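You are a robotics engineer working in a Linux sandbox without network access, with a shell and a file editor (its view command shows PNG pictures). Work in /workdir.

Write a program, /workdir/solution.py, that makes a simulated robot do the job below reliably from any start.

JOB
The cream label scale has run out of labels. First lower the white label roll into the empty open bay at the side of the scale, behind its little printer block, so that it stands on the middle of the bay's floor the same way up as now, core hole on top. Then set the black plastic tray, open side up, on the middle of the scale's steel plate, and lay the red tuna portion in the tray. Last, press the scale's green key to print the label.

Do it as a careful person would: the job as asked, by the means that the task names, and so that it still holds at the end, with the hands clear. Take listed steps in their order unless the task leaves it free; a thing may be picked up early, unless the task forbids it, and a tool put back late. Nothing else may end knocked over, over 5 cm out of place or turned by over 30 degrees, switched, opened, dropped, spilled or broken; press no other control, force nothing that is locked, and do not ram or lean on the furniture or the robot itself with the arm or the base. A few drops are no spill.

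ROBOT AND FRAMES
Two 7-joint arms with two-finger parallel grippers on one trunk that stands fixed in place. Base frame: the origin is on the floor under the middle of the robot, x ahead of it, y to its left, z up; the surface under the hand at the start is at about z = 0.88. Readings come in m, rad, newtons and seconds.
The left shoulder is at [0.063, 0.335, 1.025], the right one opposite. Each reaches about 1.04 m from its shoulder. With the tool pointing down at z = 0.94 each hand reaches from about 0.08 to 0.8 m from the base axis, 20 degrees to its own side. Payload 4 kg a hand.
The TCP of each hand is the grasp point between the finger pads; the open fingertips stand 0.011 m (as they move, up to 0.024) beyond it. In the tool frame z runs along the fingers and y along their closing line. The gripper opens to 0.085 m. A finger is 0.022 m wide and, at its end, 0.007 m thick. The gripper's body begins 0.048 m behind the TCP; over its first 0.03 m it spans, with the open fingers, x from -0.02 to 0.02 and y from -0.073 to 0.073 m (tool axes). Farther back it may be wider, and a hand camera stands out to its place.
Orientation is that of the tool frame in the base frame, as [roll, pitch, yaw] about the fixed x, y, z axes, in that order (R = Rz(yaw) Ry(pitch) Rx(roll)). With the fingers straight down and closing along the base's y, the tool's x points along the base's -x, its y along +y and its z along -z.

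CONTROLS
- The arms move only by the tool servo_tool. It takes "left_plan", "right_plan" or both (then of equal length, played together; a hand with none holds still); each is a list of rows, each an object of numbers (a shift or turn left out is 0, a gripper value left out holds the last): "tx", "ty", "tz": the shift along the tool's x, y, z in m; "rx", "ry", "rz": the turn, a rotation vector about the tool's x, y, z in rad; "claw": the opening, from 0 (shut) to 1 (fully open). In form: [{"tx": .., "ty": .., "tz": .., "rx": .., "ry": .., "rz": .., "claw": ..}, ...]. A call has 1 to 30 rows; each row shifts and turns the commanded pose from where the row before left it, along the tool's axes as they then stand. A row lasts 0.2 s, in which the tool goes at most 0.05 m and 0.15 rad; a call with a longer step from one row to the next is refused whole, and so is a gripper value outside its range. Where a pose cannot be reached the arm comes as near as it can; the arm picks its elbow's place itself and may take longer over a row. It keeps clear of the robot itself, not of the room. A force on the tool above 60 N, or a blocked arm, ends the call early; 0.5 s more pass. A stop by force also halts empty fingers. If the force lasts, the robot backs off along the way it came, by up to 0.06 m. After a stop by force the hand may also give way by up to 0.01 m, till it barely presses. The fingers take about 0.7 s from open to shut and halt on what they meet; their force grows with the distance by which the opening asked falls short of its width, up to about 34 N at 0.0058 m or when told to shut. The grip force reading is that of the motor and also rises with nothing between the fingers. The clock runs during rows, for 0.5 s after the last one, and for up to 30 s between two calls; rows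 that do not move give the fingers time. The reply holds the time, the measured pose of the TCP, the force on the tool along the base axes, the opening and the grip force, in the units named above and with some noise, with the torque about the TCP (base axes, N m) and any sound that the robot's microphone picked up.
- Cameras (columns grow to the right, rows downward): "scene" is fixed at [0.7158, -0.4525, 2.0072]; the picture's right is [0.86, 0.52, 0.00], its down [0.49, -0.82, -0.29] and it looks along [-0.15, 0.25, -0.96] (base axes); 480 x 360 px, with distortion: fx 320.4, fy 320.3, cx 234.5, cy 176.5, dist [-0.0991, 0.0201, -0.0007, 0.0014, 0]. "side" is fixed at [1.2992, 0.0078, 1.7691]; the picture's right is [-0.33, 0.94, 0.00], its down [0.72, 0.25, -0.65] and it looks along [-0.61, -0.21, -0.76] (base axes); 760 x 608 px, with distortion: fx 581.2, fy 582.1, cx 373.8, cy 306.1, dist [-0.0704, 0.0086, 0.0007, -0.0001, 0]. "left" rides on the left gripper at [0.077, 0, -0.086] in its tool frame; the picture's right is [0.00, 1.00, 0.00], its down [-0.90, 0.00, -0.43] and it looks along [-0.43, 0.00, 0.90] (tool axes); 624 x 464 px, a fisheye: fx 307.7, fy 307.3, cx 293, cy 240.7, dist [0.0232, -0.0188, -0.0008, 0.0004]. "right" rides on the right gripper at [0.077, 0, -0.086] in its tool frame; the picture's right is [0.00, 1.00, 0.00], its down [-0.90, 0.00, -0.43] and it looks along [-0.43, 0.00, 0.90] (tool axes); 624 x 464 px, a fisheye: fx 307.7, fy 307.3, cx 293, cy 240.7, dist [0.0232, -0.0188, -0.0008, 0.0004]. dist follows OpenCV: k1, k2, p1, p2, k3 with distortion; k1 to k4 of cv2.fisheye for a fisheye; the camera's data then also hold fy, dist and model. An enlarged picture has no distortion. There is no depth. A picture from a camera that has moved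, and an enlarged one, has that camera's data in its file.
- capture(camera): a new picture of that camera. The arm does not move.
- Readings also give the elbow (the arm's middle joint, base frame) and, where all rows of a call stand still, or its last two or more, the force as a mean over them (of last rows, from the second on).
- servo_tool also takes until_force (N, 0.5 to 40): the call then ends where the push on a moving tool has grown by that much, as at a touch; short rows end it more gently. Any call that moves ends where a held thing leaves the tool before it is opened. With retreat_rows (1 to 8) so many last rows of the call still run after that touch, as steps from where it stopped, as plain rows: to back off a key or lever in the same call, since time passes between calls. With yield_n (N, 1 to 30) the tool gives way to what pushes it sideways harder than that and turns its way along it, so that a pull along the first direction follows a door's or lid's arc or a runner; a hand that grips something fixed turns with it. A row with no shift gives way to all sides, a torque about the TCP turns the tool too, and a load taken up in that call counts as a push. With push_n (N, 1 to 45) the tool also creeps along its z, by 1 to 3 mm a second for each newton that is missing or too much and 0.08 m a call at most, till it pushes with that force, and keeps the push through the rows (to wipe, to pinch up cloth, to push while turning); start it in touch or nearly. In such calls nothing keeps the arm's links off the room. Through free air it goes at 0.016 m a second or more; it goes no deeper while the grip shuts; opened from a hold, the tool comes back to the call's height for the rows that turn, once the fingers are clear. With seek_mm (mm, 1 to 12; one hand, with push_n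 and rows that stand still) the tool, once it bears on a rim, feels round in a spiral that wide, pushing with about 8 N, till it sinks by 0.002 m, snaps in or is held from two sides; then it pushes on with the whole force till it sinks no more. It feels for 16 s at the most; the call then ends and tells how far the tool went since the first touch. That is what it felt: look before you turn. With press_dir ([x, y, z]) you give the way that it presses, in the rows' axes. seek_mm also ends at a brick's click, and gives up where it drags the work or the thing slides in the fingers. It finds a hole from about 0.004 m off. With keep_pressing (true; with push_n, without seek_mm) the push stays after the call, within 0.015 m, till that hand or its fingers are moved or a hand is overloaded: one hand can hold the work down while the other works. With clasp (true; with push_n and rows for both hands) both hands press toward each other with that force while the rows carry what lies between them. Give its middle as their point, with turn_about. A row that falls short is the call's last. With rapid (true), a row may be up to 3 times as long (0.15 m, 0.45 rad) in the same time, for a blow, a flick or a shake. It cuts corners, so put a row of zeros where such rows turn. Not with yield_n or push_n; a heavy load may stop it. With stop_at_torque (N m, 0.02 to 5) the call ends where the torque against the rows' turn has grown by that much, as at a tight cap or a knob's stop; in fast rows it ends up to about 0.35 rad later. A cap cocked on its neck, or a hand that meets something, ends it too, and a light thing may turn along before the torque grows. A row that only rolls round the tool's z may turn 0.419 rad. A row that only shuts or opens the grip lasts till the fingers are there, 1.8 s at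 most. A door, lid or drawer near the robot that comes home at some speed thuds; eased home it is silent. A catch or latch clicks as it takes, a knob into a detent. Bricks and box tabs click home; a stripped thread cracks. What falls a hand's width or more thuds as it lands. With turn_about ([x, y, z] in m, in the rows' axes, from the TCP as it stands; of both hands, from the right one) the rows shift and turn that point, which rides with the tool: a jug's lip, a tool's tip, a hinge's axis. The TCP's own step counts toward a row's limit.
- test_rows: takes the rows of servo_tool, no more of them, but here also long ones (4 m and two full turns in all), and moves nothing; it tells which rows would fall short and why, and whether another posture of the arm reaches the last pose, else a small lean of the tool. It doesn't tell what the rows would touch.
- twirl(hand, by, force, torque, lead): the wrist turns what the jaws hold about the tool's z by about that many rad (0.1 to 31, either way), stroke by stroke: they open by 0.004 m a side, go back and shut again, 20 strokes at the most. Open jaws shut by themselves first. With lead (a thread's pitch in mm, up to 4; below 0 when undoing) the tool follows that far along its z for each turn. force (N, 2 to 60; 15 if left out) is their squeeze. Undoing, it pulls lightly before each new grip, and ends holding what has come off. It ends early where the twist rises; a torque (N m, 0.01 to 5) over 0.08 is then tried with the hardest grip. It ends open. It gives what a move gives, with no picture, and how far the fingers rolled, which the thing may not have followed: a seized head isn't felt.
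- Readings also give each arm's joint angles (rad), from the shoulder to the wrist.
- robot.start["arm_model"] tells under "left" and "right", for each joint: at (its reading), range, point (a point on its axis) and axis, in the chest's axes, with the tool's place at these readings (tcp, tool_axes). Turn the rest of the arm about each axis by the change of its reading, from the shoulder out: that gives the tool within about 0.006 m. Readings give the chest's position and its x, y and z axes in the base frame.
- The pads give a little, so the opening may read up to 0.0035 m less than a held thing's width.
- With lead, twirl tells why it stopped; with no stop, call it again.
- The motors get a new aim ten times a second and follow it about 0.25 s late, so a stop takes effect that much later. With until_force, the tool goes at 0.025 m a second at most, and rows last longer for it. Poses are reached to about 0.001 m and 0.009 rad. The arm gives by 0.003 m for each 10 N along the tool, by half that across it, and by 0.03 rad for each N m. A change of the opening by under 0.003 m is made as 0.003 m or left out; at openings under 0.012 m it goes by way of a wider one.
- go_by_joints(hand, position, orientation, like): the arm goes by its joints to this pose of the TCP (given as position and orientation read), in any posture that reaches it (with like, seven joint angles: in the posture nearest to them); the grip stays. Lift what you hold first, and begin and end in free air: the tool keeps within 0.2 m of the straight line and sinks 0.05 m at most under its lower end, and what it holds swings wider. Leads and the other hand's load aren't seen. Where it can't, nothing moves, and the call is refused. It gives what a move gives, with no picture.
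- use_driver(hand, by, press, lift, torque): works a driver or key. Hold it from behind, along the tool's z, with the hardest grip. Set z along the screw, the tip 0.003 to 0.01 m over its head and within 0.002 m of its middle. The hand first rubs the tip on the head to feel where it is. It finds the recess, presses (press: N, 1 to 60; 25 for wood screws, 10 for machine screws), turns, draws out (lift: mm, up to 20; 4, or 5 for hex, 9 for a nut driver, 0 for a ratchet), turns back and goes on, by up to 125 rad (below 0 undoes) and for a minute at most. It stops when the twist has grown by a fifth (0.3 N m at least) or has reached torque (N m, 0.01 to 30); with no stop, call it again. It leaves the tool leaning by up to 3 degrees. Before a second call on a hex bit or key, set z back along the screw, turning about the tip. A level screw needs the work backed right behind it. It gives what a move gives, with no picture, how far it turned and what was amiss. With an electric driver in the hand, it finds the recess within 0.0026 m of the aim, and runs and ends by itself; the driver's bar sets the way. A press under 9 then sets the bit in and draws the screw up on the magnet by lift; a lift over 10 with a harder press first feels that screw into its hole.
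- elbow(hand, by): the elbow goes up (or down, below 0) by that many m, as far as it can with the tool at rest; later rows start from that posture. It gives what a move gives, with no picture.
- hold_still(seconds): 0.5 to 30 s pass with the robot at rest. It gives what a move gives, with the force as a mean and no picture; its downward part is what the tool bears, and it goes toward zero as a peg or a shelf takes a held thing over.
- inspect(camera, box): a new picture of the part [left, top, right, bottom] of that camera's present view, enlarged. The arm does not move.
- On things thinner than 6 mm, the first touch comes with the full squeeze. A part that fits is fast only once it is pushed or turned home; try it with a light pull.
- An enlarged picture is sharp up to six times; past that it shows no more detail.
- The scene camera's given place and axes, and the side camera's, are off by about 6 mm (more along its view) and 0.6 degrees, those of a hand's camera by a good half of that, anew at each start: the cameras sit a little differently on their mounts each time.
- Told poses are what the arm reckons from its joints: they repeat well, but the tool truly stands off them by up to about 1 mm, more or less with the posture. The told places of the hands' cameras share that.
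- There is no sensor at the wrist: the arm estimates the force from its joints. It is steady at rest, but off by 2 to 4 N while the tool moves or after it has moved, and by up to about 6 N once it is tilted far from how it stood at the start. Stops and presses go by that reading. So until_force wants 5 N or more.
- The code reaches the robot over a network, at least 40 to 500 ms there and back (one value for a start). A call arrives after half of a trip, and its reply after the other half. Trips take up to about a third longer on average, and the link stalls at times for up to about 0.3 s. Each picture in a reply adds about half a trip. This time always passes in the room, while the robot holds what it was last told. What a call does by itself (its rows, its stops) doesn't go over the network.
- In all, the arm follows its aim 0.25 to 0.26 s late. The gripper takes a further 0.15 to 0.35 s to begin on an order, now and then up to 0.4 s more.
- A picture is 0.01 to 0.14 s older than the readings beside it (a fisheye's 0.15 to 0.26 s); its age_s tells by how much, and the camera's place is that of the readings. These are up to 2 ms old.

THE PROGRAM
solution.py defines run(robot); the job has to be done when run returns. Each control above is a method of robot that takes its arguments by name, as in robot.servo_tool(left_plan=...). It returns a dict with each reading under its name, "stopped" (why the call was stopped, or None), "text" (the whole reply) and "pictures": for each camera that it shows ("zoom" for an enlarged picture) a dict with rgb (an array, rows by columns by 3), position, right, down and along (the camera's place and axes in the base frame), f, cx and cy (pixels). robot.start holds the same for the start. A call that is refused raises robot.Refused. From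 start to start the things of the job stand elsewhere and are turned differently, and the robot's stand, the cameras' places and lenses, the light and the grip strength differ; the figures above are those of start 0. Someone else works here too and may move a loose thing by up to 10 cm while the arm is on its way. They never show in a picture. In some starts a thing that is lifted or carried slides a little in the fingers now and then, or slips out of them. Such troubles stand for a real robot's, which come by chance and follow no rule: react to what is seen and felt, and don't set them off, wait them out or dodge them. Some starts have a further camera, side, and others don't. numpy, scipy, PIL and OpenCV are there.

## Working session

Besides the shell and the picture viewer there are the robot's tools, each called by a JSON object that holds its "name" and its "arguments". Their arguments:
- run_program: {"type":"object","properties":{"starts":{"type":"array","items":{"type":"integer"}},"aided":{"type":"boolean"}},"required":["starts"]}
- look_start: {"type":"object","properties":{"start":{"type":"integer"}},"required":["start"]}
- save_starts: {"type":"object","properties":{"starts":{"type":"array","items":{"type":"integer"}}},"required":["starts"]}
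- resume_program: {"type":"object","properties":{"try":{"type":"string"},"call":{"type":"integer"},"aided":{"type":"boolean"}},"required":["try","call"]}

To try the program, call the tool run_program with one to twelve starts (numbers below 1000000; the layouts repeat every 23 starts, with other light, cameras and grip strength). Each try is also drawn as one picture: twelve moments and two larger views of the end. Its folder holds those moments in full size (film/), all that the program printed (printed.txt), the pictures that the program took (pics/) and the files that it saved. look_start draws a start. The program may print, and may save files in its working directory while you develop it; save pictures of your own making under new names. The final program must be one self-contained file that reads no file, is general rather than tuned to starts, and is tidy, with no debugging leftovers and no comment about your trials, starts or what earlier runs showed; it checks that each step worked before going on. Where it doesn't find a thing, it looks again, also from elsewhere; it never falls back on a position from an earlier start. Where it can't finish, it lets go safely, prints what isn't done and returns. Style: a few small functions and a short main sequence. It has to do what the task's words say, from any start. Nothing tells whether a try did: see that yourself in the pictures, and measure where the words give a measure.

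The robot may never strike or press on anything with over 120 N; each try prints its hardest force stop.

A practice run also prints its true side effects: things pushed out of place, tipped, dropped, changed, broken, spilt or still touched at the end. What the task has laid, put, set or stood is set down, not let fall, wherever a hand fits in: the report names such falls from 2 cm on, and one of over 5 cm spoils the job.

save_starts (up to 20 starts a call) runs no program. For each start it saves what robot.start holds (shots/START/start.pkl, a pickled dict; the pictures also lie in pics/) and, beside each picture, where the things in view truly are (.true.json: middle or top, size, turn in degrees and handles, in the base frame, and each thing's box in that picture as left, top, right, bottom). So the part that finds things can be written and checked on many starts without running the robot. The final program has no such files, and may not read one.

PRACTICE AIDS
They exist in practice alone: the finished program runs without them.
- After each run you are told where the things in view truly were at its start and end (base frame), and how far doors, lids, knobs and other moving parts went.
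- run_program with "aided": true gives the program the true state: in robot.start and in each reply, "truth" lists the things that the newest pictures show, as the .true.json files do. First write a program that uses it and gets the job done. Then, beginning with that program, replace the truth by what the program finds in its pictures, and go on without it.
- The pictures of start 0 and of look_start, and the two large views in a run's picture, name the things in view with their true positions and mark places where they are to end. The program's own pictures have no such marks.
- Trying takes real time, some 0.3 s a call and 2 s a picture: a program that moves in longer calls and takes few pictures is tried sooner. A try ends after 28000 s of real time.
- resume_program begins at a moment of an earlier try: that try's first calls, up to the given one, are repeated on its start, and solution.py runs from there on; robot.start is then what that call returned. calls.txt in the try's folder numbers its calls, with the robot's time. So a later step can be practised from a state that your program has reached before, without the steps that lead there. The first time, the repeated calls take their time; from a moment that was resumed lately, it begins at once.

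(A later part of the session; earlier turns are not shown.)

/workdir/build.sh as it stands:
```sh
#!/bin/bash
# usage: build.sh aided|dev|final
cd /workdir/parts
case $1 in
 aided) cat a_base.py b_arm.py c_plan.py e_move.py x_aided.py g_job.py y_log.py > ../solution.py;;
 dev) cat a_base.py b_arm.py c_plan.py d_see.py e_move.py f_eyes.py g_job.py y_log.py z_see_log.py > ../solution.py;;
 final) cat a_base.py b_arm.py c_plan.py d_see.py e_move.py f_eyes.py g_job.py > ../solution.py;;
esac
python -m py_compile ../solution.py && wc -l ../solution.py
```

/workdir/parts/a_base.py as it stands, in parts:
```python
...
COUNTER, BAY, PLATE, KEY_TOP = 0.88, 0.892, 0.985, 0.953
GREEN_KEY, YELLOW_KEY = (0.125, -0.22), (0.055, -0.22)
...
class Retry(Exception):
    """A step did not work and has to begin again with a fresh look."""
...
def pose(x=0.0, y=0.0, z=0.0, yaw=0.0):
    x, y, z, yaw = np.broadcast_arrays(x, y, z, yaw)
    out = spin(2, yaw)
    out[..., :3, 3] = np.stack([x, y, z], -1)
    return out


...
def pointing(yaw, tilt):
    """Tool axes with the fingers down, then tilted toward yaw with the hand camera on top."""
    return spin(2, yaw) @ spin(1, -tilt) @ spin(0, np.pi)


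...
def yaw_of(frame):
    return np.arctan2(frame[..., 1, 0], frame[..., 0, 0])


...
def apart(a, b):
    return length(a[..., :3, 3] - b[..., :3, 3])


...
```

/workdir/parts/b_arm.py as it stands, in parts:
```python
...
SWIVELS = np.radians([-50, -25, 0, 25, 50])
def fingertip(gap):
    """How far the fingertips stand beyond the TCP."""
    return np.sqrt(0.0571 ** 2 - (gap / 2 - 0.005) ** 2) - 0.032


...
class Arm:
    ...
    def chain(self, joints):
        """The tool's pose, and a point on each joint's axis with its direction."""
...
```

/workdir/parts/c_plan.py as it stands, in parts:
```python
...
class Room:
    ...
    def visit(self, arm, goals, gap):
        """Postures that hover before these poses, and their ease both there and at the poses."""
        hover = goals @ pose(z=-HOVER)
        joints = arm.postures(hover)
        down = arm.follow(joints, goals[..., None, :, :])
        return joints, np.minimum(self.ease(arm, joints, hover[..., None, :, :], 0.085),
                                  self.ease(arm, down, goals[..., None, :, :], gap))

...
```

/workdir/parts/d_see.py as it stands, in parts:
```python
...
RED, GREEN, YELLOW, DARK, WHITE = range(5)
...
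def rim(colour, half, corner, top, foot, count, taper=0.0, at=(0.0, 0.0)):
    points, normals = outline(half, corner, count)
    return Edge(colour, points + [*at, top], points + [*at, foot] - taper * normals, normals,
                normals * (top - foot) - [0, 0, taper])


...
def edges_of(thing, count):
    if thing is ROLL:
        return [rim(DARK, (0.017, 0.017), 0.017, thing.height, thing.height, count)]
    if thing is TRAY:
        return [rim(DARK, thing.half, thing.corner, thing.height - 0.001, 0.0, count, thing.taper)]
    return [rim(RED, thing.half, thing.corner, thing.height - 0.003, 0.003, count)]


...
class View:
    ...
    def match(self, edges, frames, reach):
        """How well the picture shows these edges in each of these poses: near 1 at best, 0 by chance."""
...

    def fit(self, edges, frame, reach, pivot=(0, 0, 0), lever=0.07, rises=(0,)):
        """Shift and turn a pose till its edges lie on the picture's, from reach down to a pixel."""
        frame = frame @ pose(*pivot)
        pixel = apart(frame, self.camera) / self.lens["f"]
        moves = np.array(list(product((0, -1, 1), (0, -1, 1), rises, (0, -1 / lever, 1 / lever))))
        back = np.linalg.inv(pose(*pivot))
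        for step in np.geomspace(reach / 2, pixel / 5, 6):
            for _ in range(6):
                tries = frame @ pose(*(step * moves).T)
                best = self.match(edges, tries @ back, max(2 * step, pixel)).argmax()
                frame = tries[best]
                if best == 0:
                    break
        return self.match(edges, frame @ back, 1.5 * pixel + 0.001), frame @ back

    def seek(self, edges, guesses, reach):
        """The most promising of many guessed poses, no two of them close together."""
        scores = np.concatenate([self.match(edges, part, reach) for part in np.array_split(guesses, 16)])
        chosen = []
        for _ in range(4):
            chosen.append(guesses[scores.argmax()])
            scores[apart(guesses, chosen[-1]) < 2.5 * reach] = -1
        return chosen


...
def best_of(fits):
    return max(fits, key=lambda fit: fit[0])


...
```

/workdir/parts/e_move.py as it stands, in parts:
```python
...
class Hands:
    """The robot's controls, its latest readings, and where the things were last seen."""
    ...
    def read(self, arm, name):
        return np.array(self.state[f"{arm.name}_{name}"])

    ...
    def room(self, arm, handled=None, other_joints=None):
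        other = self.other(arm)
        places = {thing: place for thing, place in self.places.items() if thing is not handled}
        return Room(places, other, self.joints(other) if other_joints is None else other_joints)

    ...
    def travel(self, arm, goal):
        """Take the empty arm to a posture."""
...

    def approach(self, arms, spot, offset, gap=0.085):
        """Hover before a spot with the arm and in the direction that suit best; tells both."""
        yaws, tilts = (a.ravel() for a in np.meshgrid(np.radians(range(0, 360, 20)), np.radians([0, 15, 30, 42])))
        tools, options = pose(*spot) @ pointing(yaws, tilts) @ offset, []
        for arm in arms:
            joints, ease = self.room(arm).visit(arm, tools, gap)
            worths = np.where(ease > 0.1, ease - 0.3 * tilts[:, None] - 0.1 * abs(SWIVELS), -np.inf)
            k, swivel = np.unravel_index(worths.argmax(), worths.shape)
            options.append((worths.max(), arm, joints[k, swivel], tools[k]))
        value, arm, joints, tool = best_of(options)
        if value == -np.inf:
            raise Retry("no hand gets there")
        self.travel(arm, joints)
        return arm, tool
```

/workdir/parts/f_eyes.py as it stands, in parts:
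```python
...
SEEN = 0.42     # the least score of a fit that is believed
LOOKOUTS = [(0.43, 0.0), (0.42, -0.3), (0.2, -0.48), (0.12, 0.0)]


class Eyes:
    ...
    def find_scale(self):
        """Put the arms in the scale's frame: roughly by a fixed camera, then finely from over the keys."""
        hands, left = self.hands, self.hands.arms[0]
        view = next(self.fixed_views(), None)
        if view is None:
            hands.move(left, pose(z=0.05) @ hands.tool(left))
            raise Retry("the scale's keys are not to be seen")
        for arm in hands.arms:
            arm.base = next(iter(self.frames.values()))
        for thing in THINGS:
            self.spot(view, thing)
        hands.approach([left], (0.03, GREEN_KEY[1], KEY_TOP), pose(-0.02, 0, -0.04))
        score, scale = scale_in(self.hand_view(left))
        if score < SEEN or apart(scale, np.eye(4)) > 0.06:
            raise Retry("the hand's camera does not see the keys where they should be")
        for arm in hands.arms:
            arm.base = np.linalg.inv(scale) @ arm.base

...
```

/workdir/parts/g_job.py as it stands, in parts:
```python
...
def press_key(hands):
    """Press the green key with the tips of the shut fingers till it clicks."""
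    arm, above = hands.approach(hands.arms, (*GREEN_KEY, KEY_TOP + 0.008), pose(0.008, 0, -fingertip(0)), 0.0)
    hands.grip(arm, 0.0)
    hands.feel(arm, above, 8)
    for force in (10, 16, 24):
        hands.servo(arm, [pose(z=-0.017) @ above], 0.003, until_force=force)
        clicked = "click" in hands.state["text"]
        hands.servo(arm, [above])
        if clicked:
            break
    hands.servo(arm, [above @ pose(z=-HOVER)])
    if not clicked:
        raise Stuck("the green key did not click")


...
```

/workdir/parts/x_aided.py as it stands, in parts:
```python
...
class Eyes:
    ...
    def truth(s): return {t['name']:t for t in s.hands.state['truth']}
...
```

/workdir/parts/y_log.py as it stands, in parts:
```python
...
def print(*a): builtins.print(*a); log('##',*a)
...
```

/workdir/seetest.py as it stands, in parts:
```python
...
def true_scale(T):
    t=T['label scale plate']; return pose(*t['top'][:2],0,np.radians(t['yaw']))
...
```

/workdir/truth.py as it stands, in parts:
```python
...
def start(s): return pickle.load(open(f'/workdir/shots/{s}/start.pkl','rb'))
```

View /workdir/view/fits.png

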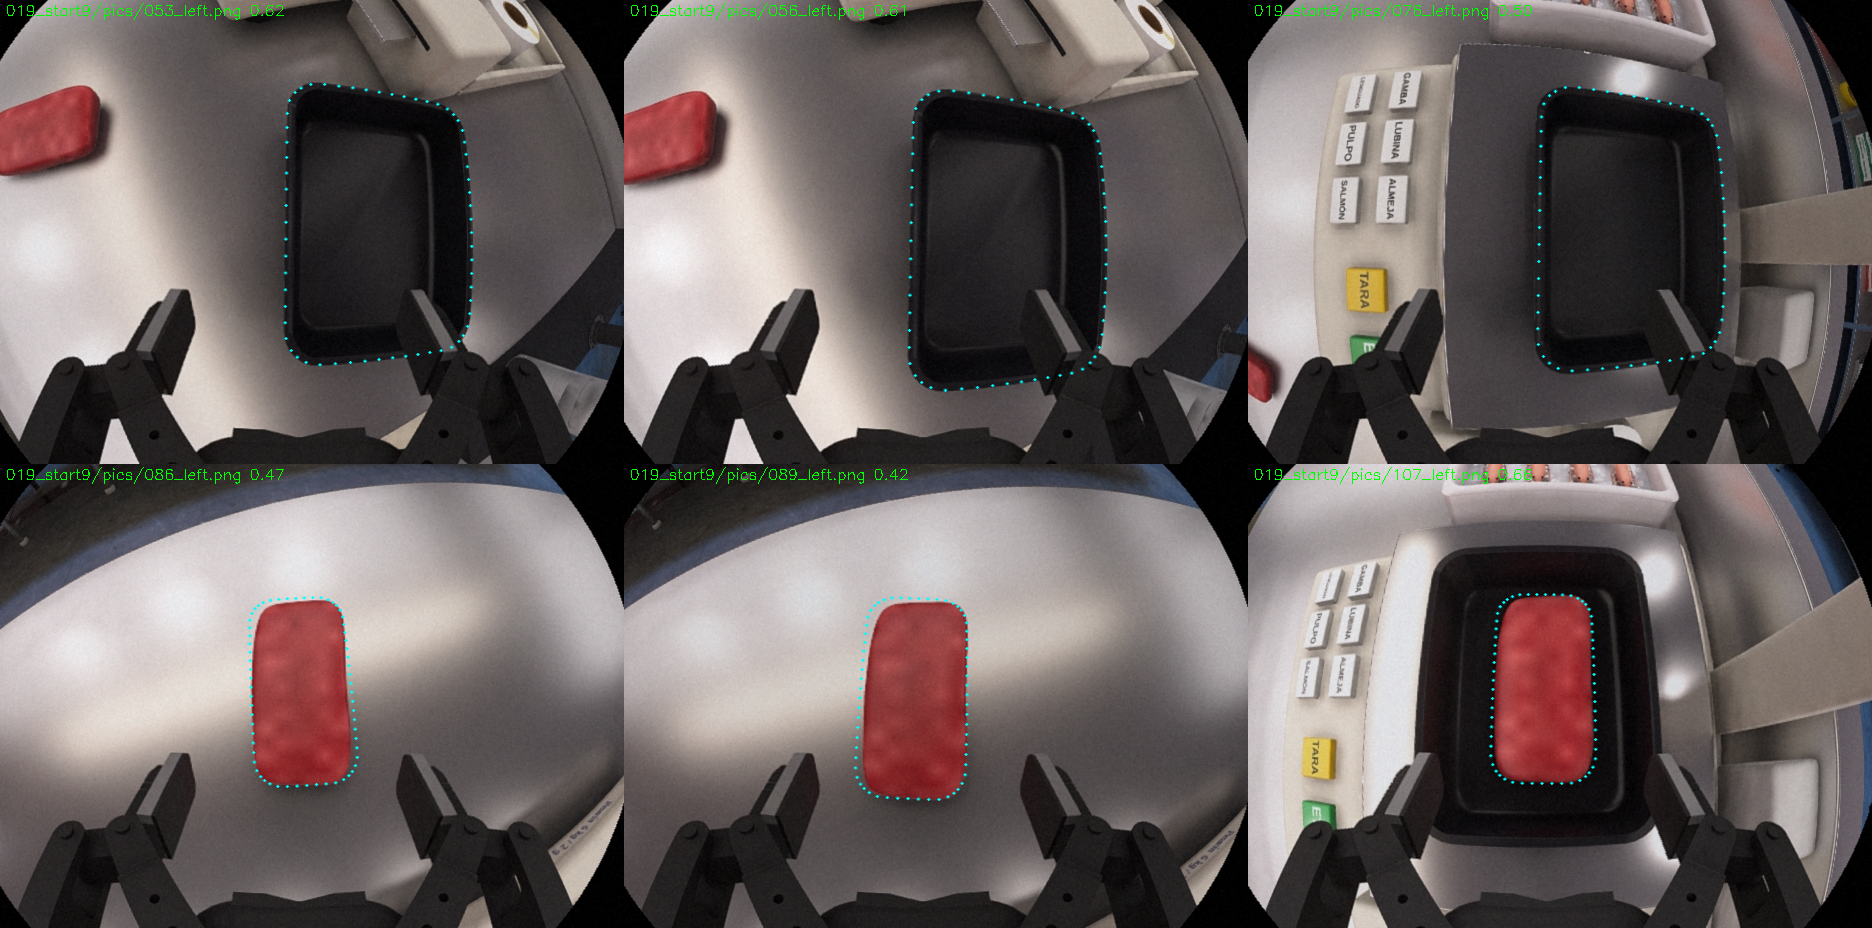

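```bash
cd /workdir && python - <<'E'
s=open('parts/e_move.py').read()
a=s.index('    def approach(')
s=s[:a]+'''    def approach(self, arms, spot, offsets, gap=0.085):
        """Hover before a spot with the arm, direction and offset (the first is best) that suit; tells arm and aim."""
        yaws, tilts, picks = (a.ravel() for a in np.meshgrid(
            np.radians(range(0, 360, 20)), np.radians([0, 15, 30, 42]), range(len(offsets))))
        tools, options = pose(*spot) @ pointing(yaws, tilts) @ offsets[picks], []
        for arm in arms:
            joints, ease = self.room(arm).visit(arm, tools, gap)
            worths = np.where(ease > 0.1, ease - 0.3 * tilts[:, None] - 0.1 * (picks[:, None] + abs(SWIVELS)), -9)
            k, swivel = np.unravel_index(worths.argmax(), worths.shape)
            options.append((worths.max(), arm, joints[k, swivel], tools[k]))
        value, arm, joints, tool = best_of(options)
        if value == -9:
            raise Retry("no hand gets there")
        self.travel(arm, joints)
        return arm, tool


'''
open('parts/e_move.py','w').write(s)
s=open('parts/f_eyes.py').read()
s=s.replace('pose(-0.02, 0, -0.04))','STAND_BACK)').replace("(0.12, 0.0)]\n","(0.12, 0.0)]\nSTAND_BACK = pose([-0.02, -0.06, -0.1, -0.14], 0, [-0.04, -0.05, -0.08, -0.13])    # from what is looked at\n").replace('(0.03, GREEN_KEY[1], KEY_TOP)','(*YELLOW_KEY, KEY_TOP)')
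open('parts/f_eyes.py','w').write(s)
s=open('parts/g_job.py').read()
s=s.replace('pose(0.008, 0, -fingertip(0))','pose([0.008], 0, -fingertip(0))')
open('parts/g_job.py','w').write(s)
s=open('parts/d_see.py').read()
a=s.index('    def fit('); b=s.index('    def seek(')
s=s[:a]+'''    def fit(self, edges, frame, reach, pivot=(0, 0, 0), lever=0.07, rises=(0,)):
        """Shift and turn a pose, in ever finer steps, till its edges lie on the picture's; tells score and pose."""
        frame, back = frame @ pose(*pivot), np.linalg.inv(pose(*pivot))
        blur = max(apart(frame, self.camera) / self.lens["f"], reach / 7)
        moves = np.array(list(product((0, -1, 1), (0, -1, 1), rises, (0, -1 / lever, 1 / lever))))
        for step in np.geomspace(reach / 2, blur / 8, 6):
            for _ in range(6):
                tries = frame @ pose(*(step * moves).T)
                scores = [self.match(edges, tries @ back, share * max(2 * step, blur)) for share in (1.5, 0.6)]
                best = np.sum(scores, 0).argmax()
                frame = tries[best]
                if best == 0:
                    break
        return scores[0][best], frame @ back

'''+s[b:]
s=s.replace("return [rim(RED, thing.half, thing.corner, thing.height - 0.003, 0.003, count)]","return [rim(RED, (0.064, 0.0315), 0.02, 0.022, 0.004, count)]")
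open('parts/d_see.py','w').write(s)
E
cat > looktest.py <<'E'
from seetest import *
exec(open('parts/e_move.py').read()); exec(open('parts/f_eyes.py').read())
class R: Refused=Exception
for s in range(0,23):
    R.start=S=start(s); B=np.linalg.inv(true_scale(truth(s))); h=Hands(R)
    for a in h.arms: a.base=B
    got=[]; h.travel=lambda arm,j: got.append(h.room(arm).ease(arm,j[None],arm.chain(j)[0],0.085)[0])
    out=f'{s} yaw {np.degrees(yaw_of(B)):.0f}'
    def tr(arms,spot,off,gap=0.085):
        try:
            arm,t=h.approach(arms,spot,off,gap); return f' | {arm.name[0]} {got[-1]:.1f} t{np.degrees(np.arccos(-t[2,2])):.0f} x{(np.linalg.inv(t)@[*spot,1])[0]:.2f}'
        except Retry: return ' | NONE'
    out+=tr(h.arms[:1],(*YELLOW_KEY,KEY_TOP),STAND_BACK)
    for a in h.arms: h.state[a.name+'_joint angles']=a.rest
    out+=tr(h.arms,(*GREEN_KEY,KEY_TOP+0.008),pose([0.008],0,-fingertip(0)),0.0)
    for x,y in LOOKOUTS: out+=tr(h.arms,(x,y,PLATE+0.04),STAND_BACK)
    print(out)
E
python looktest.py; ./build.sh dev
```

```text
0 yaw -135 | l 1.0 t42 x0.14 | r 1.0 t30 x-0.01 | r 1.0 t0 x0.02 | l 1.0 t15 x0.02 | l 1.0 t42 x0.10 | r 1.0 t15 x0.02
1 yaw -135 | l 1.0 t42 x0.14 | l 1.0 t42 x-0.01 | l 1.0 t0 x0.02 | l 1.0 t15 x0.02 | l 1.0 t42 x0.06 | r 1.0 t15 x0.02
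2 yaw -135 | l 0.6 t42 x0.14 | r 1.0 t42 x-0.01 | r 1.0 t0 x0.02 | l 1.0 t30 x0.02 | l 1.0 t42 x0.10 | r 1.0 t15 x0.02
3 yaw -180 | l 1.0 t15 x0.02 | l 1.0 t15 x-0.01 | l 1.0 t0 x0.02 | l 1.0 t0 x0.02 | l 1.0 t30 x0.02 | l 1.0 t15 x0.02
4 yaw -180 | l 1.0 t15 x0.02 | l 1.0 t15 x-0.01 | l 1.0 t0 x0.02 | l 1.0 t0 x0.02 | l 1.0 t30 x0.02 | l 1.0 t15 x0.02
5 yaw -180 | l 1.0 t30 x0.02 | l 1.0 t30 x-0.01 | l 1.0 t0 x0.02 | l 1.0 t0 x0.02 | l 1.0 t30 x0.02 | l 1.0 t30 x0.02
6 yaw -135 | l 0.6 t42 x0.14 | r 1.0 t42 x-0.01 | r 1.0 t0 x0.02 | l 1.0 t30 x0.02 | l 1.0 t42 x0.10 | r 1.0 t15 x0.02
7 yaw -135 | l 1.0 t42 x0.14 | r 1.0 t30 x-0.01 | r 1.0 t0 x0.02 | l 1.0 t15 x0.02 | l 1.0 t42 x0.10 | r 1.0 t15 x0.02
8 yaw -135 | l 1.0 t42 x0.14 | r 1.0 t30 x-0.01 | r 1.0 t0 x0.02 | l 1.0 t15 x0.02 | l 1.0 t42 x0.10 | r 1.0 t15 x0.02
9 yaw -180 | l 1.0 t30 x0.02 | l 1.0 t15 x-0.01 | l 1.0 t0 x0.02 | l 1.0 t0 x0.02 | l 1.0 t30 x0.02 | l 1.0 t15 x0.02
10 yaw -135 | l 1.0 t42 x0.14 | r 1.0 t30 x-0.01 | r 1.0 t0 x0.02 | l 1.0 t15 x0.02 | l 1.0 t42 x0.10 | r 1.0 t15 x0.02
11 yaw -180 | l 1.0 t30 x0.02 | l 1.0 t15 x-0.01 | l 1.0 t0 x0.02 | l 1.0 t0 x0.02 | l 1.0 t30 x0.02 | l 1.0 t15 x0.02
12 yaw -180 | l 1.0 t15 x0.02 | l 1.0 t15 x-0.01 | l 1.0 t0 x0.02 | l 1.0 t0 x0.02 | l 1.0 t30 x0.02 | l 1.0 t15 x0.02
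13 yaw -180 | l 1.0 t30 x0.02 | l 1.0 t30 x-0.01 | l 1.0 t0 x0.02 | l 1.0 t0 x0.02 | l 1.0 t30 x0.02 | l 1.0 t30 x0.02
14 yaw -135 | l 0.6 t42 x0.14 | r 1.0 t42 x-0.01 | r 1.0 t0 x0.02 | l 1.0 t30 x0.02 | l 1.0 t42 x0.10 | r 1.0 t15 x0.02
15 yaw -135 | l 0.6 t42 x0.14 | r 1.0 t42 x-0.01 | r 1.0 t0 x0.02 | l 1.0 t30 x0.02 | l 1.0 t42 x0.10 | r 1.0 t15 x0.02
16 yaw -180 | l 1.0 t30 x0.02 | l 1.0 t15 x-0.01 | l 1.0 t0 x0.02 | l 1.0 t0 x0.02 | l 1.0 t30 x0.02 | l 1.0 t15 x0.02
17 yaw -180 | l 1.0 t30 x0.02 | l 1.0 t15 x-0.01 | l 1.0 t0 x0.02 | l 1.0 t0 x0.02 | l 1.0 t30 x0.02 | l 1.0 t15 x0.02
18 yaw -180 | l 1.0 t30 x0.02 | l 1.0 t15 x-0.01 | l 1.0 t0 x0.02 | l 1.0 t0 x0.02 | l 1.0 t30 x0.02 | l 1.0 t15 x0.02
19 yaw -135 | l 0.6 t42 x0.14 | r 1.0 t42 x-0.01 | r 1.0 t0 x0.02 | l 1.0 t30 x0.02 | l 1.0 t42 x0.10 | r 1.0 t15 x0.02
20 yaw -135 | l 0.6 t42 x0.14 | r 1.0 t42 x-0.01 | r 1.0 t0 x0.02 | l 1.0 t30 x0.02 | l 1.0 t42 x0.10 | r 1.0 t15 x0.02
21 yaw -180 | l 1.0 t15 x0.02 | l 1.0 t15 x-0.01 | l 1.0 t0 x0.02 | l 1.0 t0 x0.02 | l 1.0 t30 x0.02 | l 1.0 t15 x0.02
22 yaw -180 | l 1.0 t30 x0.02 | l 1.0 t30 x-0.01 | l 1.0 t0 x0.02 | l 1.0 t0 x0.02 | l 1.0 t30 x0.02 | l 1.0 t30 x0.02
991 ../solution.py
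```

{"name": "run_program", "arguments": {"starts": [1,0,2,6,3], "aided": true}}

```text
start 1: the program ran to its end; ended at 304 s after 152 calls; force stops 0; side effects: none; picture: runs/020_start1/film.png
truly, at the start (base frame, m): label roll middle [0.329, -0.107, 0.91], turned -61.0 degrees; label roll bay top [0.603, -0.165, 0.892], turned 135.0 degrees; food tray middle [0.655, 0.137, 0.902], turned 161.0 degrees; label scale plate top [0.778, -0.325, 0.985], turned 135.0 degrees; tuna portion middle [0.814, 0.322, 0.894], turned -144.0 degrees; label scale print key middle [0.845, -0.081, 0.946], slid to -0.0 (shut 0.0, open 0.005)
truly, at the end (base frame, m): label roll middle [0.601, -0.167, 0.922], turned -56.0 degrees; label roll bay top [0.603, -0.165, 0.892], turned 135.0 degrees; food tray middle [0.778, -0.322, 1.007], turned 120.0 degrees; label scale plate top [0.778, -0.325, 0.985], turned 135.0 degrees; tuna portion middle [0.778, -0.322, 1.003], turned -48.0 degrees; label scale print key middle [0.845, -0.081, 0.946], slid to -0.0 (shut 0.0, open 0.005)
truly, parts that move: label scale print key slides from 0 (shut) to 5 (open) mm: -0 at the start, -0 to 5 on the way, -0 at the end; label scale tare key slides from 0 (shut) to 5 (open) mm: -0 at the start, -0 to -0 on the way, -0 at the end; label scale salmon key slides from 0 (shut) to 5 (open) mm: -0 at the start, -0 to -0 on the way, -0 at the end; label scale clam key slides from 0 (shut) to 5 (open) mm: -0 at the start, -0 to -0 on the way, -0 at the end; label scale pan slides from -3 (shut) to 9 (open) mm: -0 at the start, -0 to 0.1 on the way, 0.1 at the end; label scale octopus key slides from 0 (shut) to 5 (open) mm: -0 at the start, -0 to -0 on the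 way, -0 at the end; label scale bass key slides from 0 (shut) to 5 (open) mm: -0 at the start, -0 to -0 on the way, -0 at the end; label scale sole key slides from 0 (shut) to 5 (open) mm: -0 at the start, -0 to -0 on the way, -0 at the end
Looking again: the label roll is not in the grip.
Done: the roll, the tray and the tuna are in place and the green key has clicked.

start 0: the program ran to its end; ended at 383 s after 189 calls; force stops 0; side effects: none; picture: runs/020_start0/film.png
truly, at the start (base frame, m): label roll middle [0.393, -0.246, 0.91], turned -149.0 degrees; label roll bay top [0.603, -0.235, 0.892], turned 135.0 degrees; food tray middle [0.569, 0.052, 0.902], turned -57.0 degrees; label scale plate top [0.778, -0.396, 0.985], turned 135.0 degrees; tuna portion middle [0.887, 0.035, 0.894], turned -70.0 degrees; label scale print key middle [0.845, -0.152, 0.946], slid to -0.0 (shut 0.0, open 0.005)
truly, at the end (base frame, m): label roll middle [0.601, -0.237, 0.922], turned -148.0 degrees; label roll bay top [0.603, -0.235, 0.892], turned 135.0 degrees; food tray middle [0.776, -0.396, 1.007], turned 150.0 degrees; label scale plate top [0.778, -0.396, 0.985], turned 135.0 degrees; tuna portion middle [0.776, -0.401, 1.003], turned 134.0 degrees; label scale print key middle [0.845, -0.152, 0.946], slid to -0.0 (shut 0.0, open 0.005)
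truly, parts that move: label scale print key slides from 0 (shut) to 5 (open) mm: -0 at the start, -0 to 4.6 on the way, -0 at the end; label scale tare key slides from 0 (shut) to 5 (open) mm: -0 at the start, -0 to -0 on the way, -0 at the end; label scale pan slides from -3 (shut) to 9 (open) mm: -0 at the start, -0 to 0.1 on the way, 0.1 at the end; label scale clam key slides from 0 (shut) to 5 (open) mm: -0 at the start, -0 to -0 on the way, -0 at the end; label scale salmon key slides from 0 (shut) to 5 (open) mm: -0 at the start, -0 to -0 on the way, -0 at the end; label scale octopus key slides from 0 (shut) to 5 (open) mm: -0 at the start, -0 to -0 on the way, -0 at the end; label scale bass key slides from 0 (shut) to 5 (open) mm: -0 at the start, -0 to -0 on the way, -0 at the end; label scale sole key slides from 0 (shut) to 5 (open) mm: -0 at the start, -0 to -0 on the way, -0 at the end
Looking again: stopped in row 10 (right hand): the held thing left the tool; the commanded pose is now the measured one.
Done: the roll, the tray and the tuna are in place and the green key has clicked.

start 2: the program ran to its end; ended at 25 s after 14 calls; force stops 0; side effects: none; picture: runs/020_start2/film.png
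truly, at the start (base frame, m): label roll middle [0.528, -0.129, 0.91], turned -66.0 degrees; label roll bay top [0.639, -0.2, 0.892], turned 135.0 degrees; food tray middle [0.576, 0.086, 0.902], turned 34.0 degrees; label scale plate top [0.813, -0.361, 0.985], turned 135.0 degrees; tuna portion middle [0.702, 0.304, 0.894], turned -132.0 degrees; label scale print key middle [0.88, -0.117, 0.946], slid to -0.0 (shut 0.0, open 0.005)
truly, at the end (base frame, m): label roll middle [0.528, -0.129, 0.91], turned -66.0 degrees; label roll bay top [0.639, -0.2, 0.892], turned 135.0 degrees; food tray middle [0.576, 0.086, 0.902], turned 34.0 degrees; label scale plate top [0.813, -0.361, 0.985], turned 135.0 degrees; tuna portion middle [0.702, 0.304, 0.894], turned -132.0 degrees; label scale print key middle [0.88, -0.117, 0.946], slid to -0.0 (shut 0.0, open 0.005)
truly, parts that move: label scale print key slides from 0 (shut) to 5 (open) mm: -0 at the start, -0 to -0 on the way, -0 at the end
Trying again: no hand gets there.
Trying again: no hand gets there.
Trying again: no hand gets there.
Trying again: no hand gets there.
Stopped: a step failed time after time. Not done: placing the label roll, placing the tray, placing the tuna, printing the label.

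start 6: the program ran to its end; ended at 17 s after 10 calls; force stops 0; side effects: none; picture: runs/020_start6/film.png
truly, at the start (base frame, m): label roll middle [0.438, -0.159, 0.91], turned -70.0 degrees; label roll bay top [0.639, -0.2, 0.892], turned 135.0 degrees; food tray middle [0.692, 0.118, 0.902], turned -104.0 degrees; label scale plate top [0.813, -0.36, 0.985], turned 135.0 degrees; tuna portion middle [0.896, 0.431, 0.894], turned -130.0 degrees; label scale print key middle [0.88, -0.116, 0.946], slid to -0.0 (shut 0.0, open 0.005)
truly, at the end (base frame, m): label roll middle [0.438, -0.159, 0.91], turned -70.0 degrees; label roll bay top [0.639, -0.2, 0.892], turned 135.0 degrees; food tray middle [0.692, 0.118, 0.902], turned -104.0 degrees; label scale plate top [0.813, -0.36, 0.985], turned 135.0 degrees; tuna portion middle [0.896, 0.431, 0.894], turned -130.0 degrees; label scale print key middle [0.88, -0.116, 0.946], slid to -0.0 (shut 0.0, open 0.005)
truly, parts that move: label scale print key slides from 0 (shut) to 5 (open) mm: -0 at the start, -0 to -0 on the way, -0 at the end
Trying again: no hand gets there.
Trying again: no hand gets there.
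Trying again: no hand gets there.
Trying again: no hand gets there.
Stopped: a step failed time after time. Not done: placing the label roll, placing the tray, placing the tuna, printing the label.

start 3: the program ran to its end; ended at 264 s after 63 calls; force stops 0; side effects: label roll tipped; picture: runs/020_start3/film.png
truly, at the start (base frame, m): label roll middle [0.431, 0.42, 0.91], turned -161.0 degrees; label roll bay top [0.593, 0.26, 0.892], turned 180.0 degrees; food tray middle [0.544, 0.738, 0.902], turned -49.0 degrees; label scale plate top [0.83, 0.27, 0.985], turned 180.0 degrees; tuna portion middle [0.288, 0.838, 0.894], turned -100.0 degrees; label scale print key middle [0.705, 0.49, 0.946], slid to -0.0 (shut 0.0, open 0.005)
truly, at the end (base frame, m): label roll middle [0.584, 0.307, 0.932], turned -123.0 degrees; label roll bay top [0.593, 0.26, 0.892], turned 180.0 degrees; food tray middle [0.544, 0.738, 0.902], turned -49.0 degrees; label scale plate top [0.83, 0.27, 0.985], turned 180.0 degrees; tuna portion middle [0.288, 0.838, 0.894], turned -100.0 degrees; label scale print key middle [0.705, 0.49, 0.946], slid to -0.0 (shut 0.0, open 0.005)
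truly, parts that move: label scale print key slides from 0 (shut) to 5 (open) mm: -0 at the start, -0 to -0 on the way, -0 at the end; label scale tare key slides from 0 (shut) to 5 (open) mm: -0 at the start, -0 to -0 on the way, -0 at the end; label scale salmon key slides from 0 (shut) to 5 (open) mm: -0 at the start, -0 to -0 on the way, -0 at the end; label scale clam key slides from 0 (shut) to 5 (open) mm: -0 at the start, -0 to -0 on the way, -0 at the end; label scale octopus key slides from 0 (shut) to 5 (open) mm: -0 at the start, -0 to -0 on the way, -0 at the end; label scale bass key slides from 0 (shut) to 5 (open) mm: -0 at the start, -0 to -0 on the way, -0 at the end; label scale pan slides from -3 (shut) to 9 (open) mm: -0 at the start, -0 to -0 on the way, -0 at the end; label scale sole key slides from 0 (shut) to 5 (open) mm: -0 at the start, -0 to -0 on the way, -0 at the end
Looking again: stopped in row 1 (left hand): the held thing left the tool; the commanded pose is now the measured one.
Looking again: no way to handle the label roll where it lies.
Looking again: no way to handle the label roll where it lies.
Looking again: no way to handle the label roll where it lies.
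Looking again: no way to handle the label roll where it lies.
Looking again: no way to handle the label roll where it lies.
Looking again: no way to handle the label roll where it lies.
Looking again: no way to handle the label roll where it lies.
Looking again: no way to handle the label roll where it lies.
Looking again: no way to handle the label roll where it lies.
Looking again: no way to handle the label roll where it lies.
Looking again: no way to handle the label roll where it lies.
Looking again: no way to handle the label roll where it lies.
Looking again: no way to handle the label roll where it lies.
Looking again: no way to handle the label roll where it lies.
Looking again: no way to handle the label roll where it lies.
Looking again: no way to handle the label roll where it lies.
Looking again: no way to handle the label roll where it lies.
Looking again: no way to handle the label roll where it lies.
Looking again: no way to handle the label roll where it lies.
Looking again: no way to handle the label roll where it lies.
Looking again: no way to handle the label roll where it lies.
Looking again: no way to handle the label roll where it lies.
Looking again: no way to handle the label roll where it lies.
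Looking again: no way to handle the label roll where it lies.
Looking again: no way to handle the label roll where it lies.
Looking again: no way to handle the label roll where it lies.
Looking again: no way to handle the label roll where it lies.
Looking again: no way to handle the label roll where it lies.
Looking again: no way to handle the label roll where it lies.
Stopped: too many attempts. Not done: placing the label roll, placing the tray, placing the tuna, printing the label.
```

```bash
cd /workdir && for s in 1 0; do echo == $s; grep -E "SEE fish|SCALE|##|PLAN" runs/020_start$s/log.txt | cut -c1-150; done; echo; grep -vE "HAND|hold_st|capture|go_by" runs/020_start3/log.txt | sed -e 's/ q \[.*arm_clear/ clear/' | cut -c1-190 | sed -n 4,30p; cat runs/020_start6/log.txt | cut -c1-200 | head -20
```

```text
== 1
SCALE err at key [-0.4 -0.5  0.   0. ] at bay [-0.5 -0.4  0.   0. ]
PLAN label roll from [0.469 0.167 0.88 ] 14: right w=0.30 tilt=32 az=44 end=[0.43 0.08 0.88] 15 via=[(0.41, 0.02)] q=[ 0.4  0.6  0.   1.3 -0.2  1.7  2
SEE fisheye label roll 0.77 [0.472 0.164 0.88 ] -31 err [ 0.8  0.8 -0. ] tilt 0
SEE fisheye label roll 0.77 [0.472 0.164 0.88 ] -5 err [ 0.6  0.8 -0. ] tilt 0
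## Looking again: the label roll is not in the grip.
PLAN label roll from [0.402 0.122 0.88 ] 14: right w=1.00 tilt=0 az=14 end=[0.237 0.014 0.892] 15 via=[] q=[ 0.5  0.2  0.   1.6 -0.   1.2  2.1] 1.1s
SEE fisheye label roll 0.78 [0.406 0.12  0.88 ] -15 err [ 1.   1.2 -0. ] tilt 0
SEE fisheye label roll 0.78 [0.406 0.12  0.88 ] -1 err [ 1.   1.1 -0. ] tilt 0
SEE fisheye label roll 0.78 [0.237 0.014 0.892] 4 err [0.7 1.4 0. ] tilt 0
PLAN tray from [ 0.412 -0.238  0.88 ] -154: right w=0.57 tilt=41 az=-160 end=[0.    0.    0.985] 165 via=[] q=[ 0.5  0.9 -1.1  1.4  1.5  1.6 -2.1] 0.2
SEE fisheye tray 0.59 [ 0.412 -0.239  0.88 ] 27 err [-1.5  1.2  0.5  1.4] tilt 0
SEE fisheye tray 0.60 [ 0.412 -0.238  0.88 ] 28 err [-1.5  2.2  0.5  1.5] tilt 0
SEE fisheye tray 0.56 [ 0.    -0.003  0.985] -15 err [-1.5 -0.2  0.5 -0.1] tilt 0
PLAN tuna from [ 0.433 -0.48   0.88 ] 82: left w=0.80 tilt=27 az=-98 end=[0.42 0.02 0.88] -30 via=[] q=[-0.   0.9 -0.6  0.9  0.8  1.2 -1.2] 6.4s
SEE fisheye tuna 0.71 [ 0.432 -0.483  0.88 ] 81 err [ 0.3  0.6 -0.   0.4] tilt 0
SEE fisheye tuna 0.72 [ 0.432 -0.483  0.88 ] 81 err [ 0.7  0.1 -0.   0.1] tilt 0
SEE fisheye tuna 0.72 [0.417 0.019 0.88 ] 150 err [-0.4 -0.7 -0.   0. ] tilt 0
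PLAN tuna from [0.417 0.019 0.88 ] -30: right w=0.46 tilt=27 az=-30 end=[ 0.    -0.003  0.988] 180 via=[] q=[-0.3  0.6 -0.8  1.5 -0.1  1.1  1.5] 0.2s
SEE fisheye tuna 0.71 [0.418 0.019 0.88 ] 150 err [ 0.2 -0.8 -0.  -0.2] tilt 0
SEE fisheye tuna 0.71 [0.418 0.019 0.88 ] 150 err [ 0.2 -0.8 -0.  -0.2] tilt 0
SEE fisheye tuna 0.69 [ 0.002 -0.003  0.988] -3 err [ 0.7 -0.4 -1.   0.4] tilt 0
## Done: the roll, the tray and the tuna are in place and the green key has clicked.
== 0
SCALE err at key [-0.6  0.6  0.   0. ] at bay [-0.8  0.7  0.   0. ]
PLAN label roll from [0.376 0.164 0.88 ] -0: left w=0.42 tilt=32 az=135 end=[0.237 0.014 0.892] 0 via=[] q=[ 0.8  0.5 -0.   1.5 -0.5  0.8  1.1] 0.5s
SEE fisheye label roll 0.79 [0.376 0.167 0.88 ] -11 err [-1.2  0.5 -0. ] tilt 0
SEE fisheye label roll 0.79 [0.376 0.167 0.88 ] -10 err [-1.   0.5 -0. ] tilt 0
SEE fisheye label roll 0.79 [0.236 0.014 0.892] -2 err [-0.8  0.7  0. ] tilt 0
PLAN tray from [ 0.463 -0.17   0.88 ] 167: left w=0.93 tilt=8 az=167 end=[ 0.45 -0.2   0.88] 90 via=[] q=[0.7 0.6 0.  1.2 0.1 1.3 0.3] 5.3s
SEE fisheye tray 0.48 [ 0.463 -0.168  0.88 ] 168 err [-0.5  0.4  0.5 -0. ] tilt 0
SEE fisheye tray 0.53 [ 0.464 -0.166  0.88 ] 166 err [-0.1  2.1  0.5 -1.6] tilt 0
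SEE fisheye tray 0.67 [ 0.449 -0.198  0.88 ] 89 err [ 0.3  1.4  0.5 -0.6] tilt 0
PLAN tray from [ 0.449 -0.198  0.88 ] 89: right w=0.54 tilt=41 az=-84 end=[0.    0.    0.985] 15 via=[(0.43, -0.125), (0.19, -0.12)] q=[ 0.1  0.8 -1.3
SEE fisheye tray 0.54 [ 0.447 -0.2    0.88 ] 90 err [-1.3 -0.8  0.5 -0. ] tilt 0
SEE fisheye tray 0.53 [ 0.447 -0.201  0.88 ] 89 err [-0.9 -1.8  0.5 -0.6] tilt 0
## Looking again: stopped in row 10 (right hand): the held thing left the tool; the commanded pose is now the measured one.
PLAN tray from [ 0.391 -0.13   0.88 ] 81: right w=0.51 tilt=41 az=-92 end=[0.    0.    0.985] 15 via=[(0.19, -0.12)] q=[-0.1  0.8 -1.4  1.9  1.6  1.  
SEE fisheye tray 0.51 [ 0.39  -0.129  0.88 ] 81 err [-1.7 -0.8  0.5 -0. ] tilt 0
SEE fisheye tray 0.48 [ 0.394 -0.129  0.88 ] 81 err [ 2.2 -0.6  0.5  0.2] tilt 0
SEE fisheye tray 0.47 [-0.001  0.006  0.985] 16 err [-2.1  4.6  0.5  0.6] tilt 0
PLAN tuna from [ 0.226 -0.381  0.88 ] 156: left w=0.33 tilt=55 az=171 end=[0.43 0.08 0.88] 150 via=[(0.44, -0.37), (0.43, -0.125)] q=[ 0.3  1.   0.5  
SEE fisheye tuna 0.70 [ 0.227 -0.38   0.88 ] 155 err [-0.3  0.8 -0.   0.2] tilt 0
SEE fisheye tuna 0.70 [ 0.227 -0.381  0.88 ] 156 err [-0.   0.6 -0.   0.5] tilt 0
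SEE fisheye tuna 0.68 [0.427 0.083 0.88 ] 142 err [-0.4  0.9 -0.   0.6] tilt 0
PLAN tuna from [0.427 0.083 0.88 ] 142: right w=0.54 tilt=27 az=-38 end=[-0.001  0.006  0.988] 1 via=[] q=[-0.8  0.5 -1.   1.8 -0.1  1.   1.5] 0.3s
SEE fisheye tuna 0.71 [0.427 0.082 0.88 ] 142 err [ 0.2 -0.1 -0.   1.4] tilt 0
SEE fisheye tuna 0.71 [0.428 0.082 0.88 ] 142 err [ 0.8 -0.4 -0.   1.4] tilt 0
SEE fisheye tuna 0.69 [-0.003  0.005  0.988] -1 err [-0.  -0.1 -1.   0.1] tilt 0
## Done: the roll, the tray and the tuna are in place and the green key has clicked.

SCALE err at key [-0.7 -0.9  0.  -0.3] at bay [ 0.3 -1.4  0.  -0.3]
SEE radial label roll 0.81 [ 0.4   -0.148  0.88 ] -30 err [ 1.2  2.  -0. ] tilt 0
SEE radial tray 0.66 [ 0.284 -0.464  0.88 ] 130 err [-2.   3.8  0.5 -0.9] tilt 0
SEE radial tuna 0.72 [ 0.55  -0.571  0.88 ] 81 err [ 8.1 -3.  -0.   0.9] tilt 0
PLAN label roll from [ 0.4   -0.148  0.88 ] -30: left w=0.99 tilt=0 az=-60 end=[0.237 0.014 0.892] -15 via=[(0.41, 0.02)] q=[-0.2  0.2  0.   1.7 -0.   1.2 -1.9] 1.2s
SEE fisheye label roll 0.79 [ 0.399 -0.151  0.88 ] 14 err [-0.   0.7 -0. ] tilt 0
17 t=37 servo l 2  [ 0.399 -0.151  1.008] F [1.  0.6 2.4] gap 0.0853 0.0 clear=0.123  
SEE fisheye label roll 0.79 [ 0.399 -0.152  0.88 ] 1 err [-0.1  0.6 -0. ] tilt 0
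20 t=40 servo l 3  [ 0.398 -0.152  0.973] F [1.  1.3 3.5] gap 0.0853 0.2 clear=0.097  
21 t=43 servo l 11 7 [ 0.398 -0.152  0.923] F [ 0.6 -0.3  0.4] gap 0.0853 0.1 clear=0.069  
22 t=45 servo l 3  [ 0.398 -0.152  0.923] F [1.3 0.2 0.8] gap 0.0796 37.4 clear=0.070  
23 t=47 servo l 7  [ 0.404 -0.076  0.949] F [2.4 1.5 2.1] gap 0.0788 37.3 clear=0.088  
24 t=49 servo l 7  [0.409 0.012 0.949] F [1.4 1.1 4.4] gap 0.0788 36.9 clear=0.125  
25 t=51 servo l 8  [0.329 0.017 0.983] F [-3.7  0.4  0.4] gap 0.0788 37.3 clear=0.109  
26 t=53 servo l 7  [0.236 0.014 0.986] F [ 1.6 -0.7  0.4] gap 0.0785 35.2 clear=0.084  
27 t=55 servo l 12 6 [0.235 0.015 0.978] F [ 2.7 -0.3  0.5] gap 0.0772 31.5 clear=0.075 stopped in row 5 (left hand): the force on the tool changed by as much as w 
28 t=56 servo l 11 6 [0.233 0.015 0.979] F [ 2.6 -0.6  2.4] gap 0.0 29.0 clear=0.076 stopped in row 1 (left hand): the held thing left the tool; the commanded p 
29 t=58 servo l 3  [0.234 0.014 0.978] F [-0.3  0.4  2.3] gap 0.0853 0.0 clear=0.076  
30 t=61 servo l 9 12 [0.234 0.014 1.018] F [1.  0.6 1.7] gap 0.0853 0.1 clear=0.108  
31 t=62 servo l 4  [0.235 0.014 1.078] F [-0.7  0.6  2.6] gap 0.0853 0.0 clear=0.117  
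32 t=64 servo l 3  [0.235 0.014 1.078] F [-0.7  0.5  2.6] gap 0.0853 0.0 clear=0.117  
## Looking again: stopped in row 1 (left hand): the held thing left the tool; the commanded pose is now the measured one.
SEE radial label roll 0.77 [0.099 0.198 1.04 ] -4 err [-146.8  235.2  138. ] tilt 90
SEE radial tray 0.73 [ 0.291 -0.471  0.88 ] 132 err [ 4.8 -3.3  0.5  0.8] tilt 0
SEE radial tuna 0.72 [ 0.55  -0.571  0.88 ] 81 err [ 8.  -2.5 -0.   1. ] tilt 0
## Looking again: no way to handle the label roll where it lies.
SEE radial label roll 0.78 [0.099 0.198 1.04 ] -4 err [-146.8  235.2  138. ] tilt 90
1 capture {'camera': 'scene'}
SEE radial label roll 0.80 [0.407 0.128 0.88 ] -15 err [-0.5  4.6 -0. ] tilt 0
SEE radial tray 0.77 [ 0.425 -0.25   0.88 ] 122 err [1.5 2.9 0.5 1. ] tilt 0
SEE radial tuna 0.70 [ 0.506 -0.618  0.88 ] 96 err [ 5.2  0.4 -0.   0.6] tilt 0
## Trying again: no hand gets there.
2 capture {'camera': 'scene'}
SEE radial label roll 0.80 [0.407 0.128 0.88 ] -7 err [-0.7  4.8 -0. ] tilt 0
SEE radial tray 0.77 [ 0.425 -0.249  0.88 ] 122 err [1.2 3.  0.5 1.3] tilt 0
SEE radial tuna 0.70 [ 0.506 -0.617  0.88 ] 96 err [ 5.2  0.8 -0.   0.6] tilt 0
## Trying again: no hand gets there.
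3 capture {'camera': 'scene'}
SEE radial label roll 0.80 [0.407 0.128 0.88 ] -7 err [-0.7  4.8 -0. ] tilt 0
SEE radial tray 0.77 [ 0.425 -0.249  0.88 ] 122 err [1.2 3.  0.5 1.3] tilt 0
SEE radial tuna 0.70 [ 0.506 -0.618  0.88 ] 96 err [ 5.4  0.4 -0.   0.8] tilt 0
## Trying again: no hand gets there.
4 capture {'camera': 'scene'}
SEE radial label roll 0.80 [0.407 0.128 0.88 ] -4 err [-0.4  4.8 -0. ] tilt 0
SEE radial tray 0.77 [ 0.425 -0.25   0.88 ] 122 err [1.9 2.8 0.5 0.9] tilt 0
SEE radial tuna 0.70 [ 0.506 -0.618  0.88 ] 96 err [ 5.6  0.4 -0.   0.9] tilt 0
## Trying again: no hand gets there.
```

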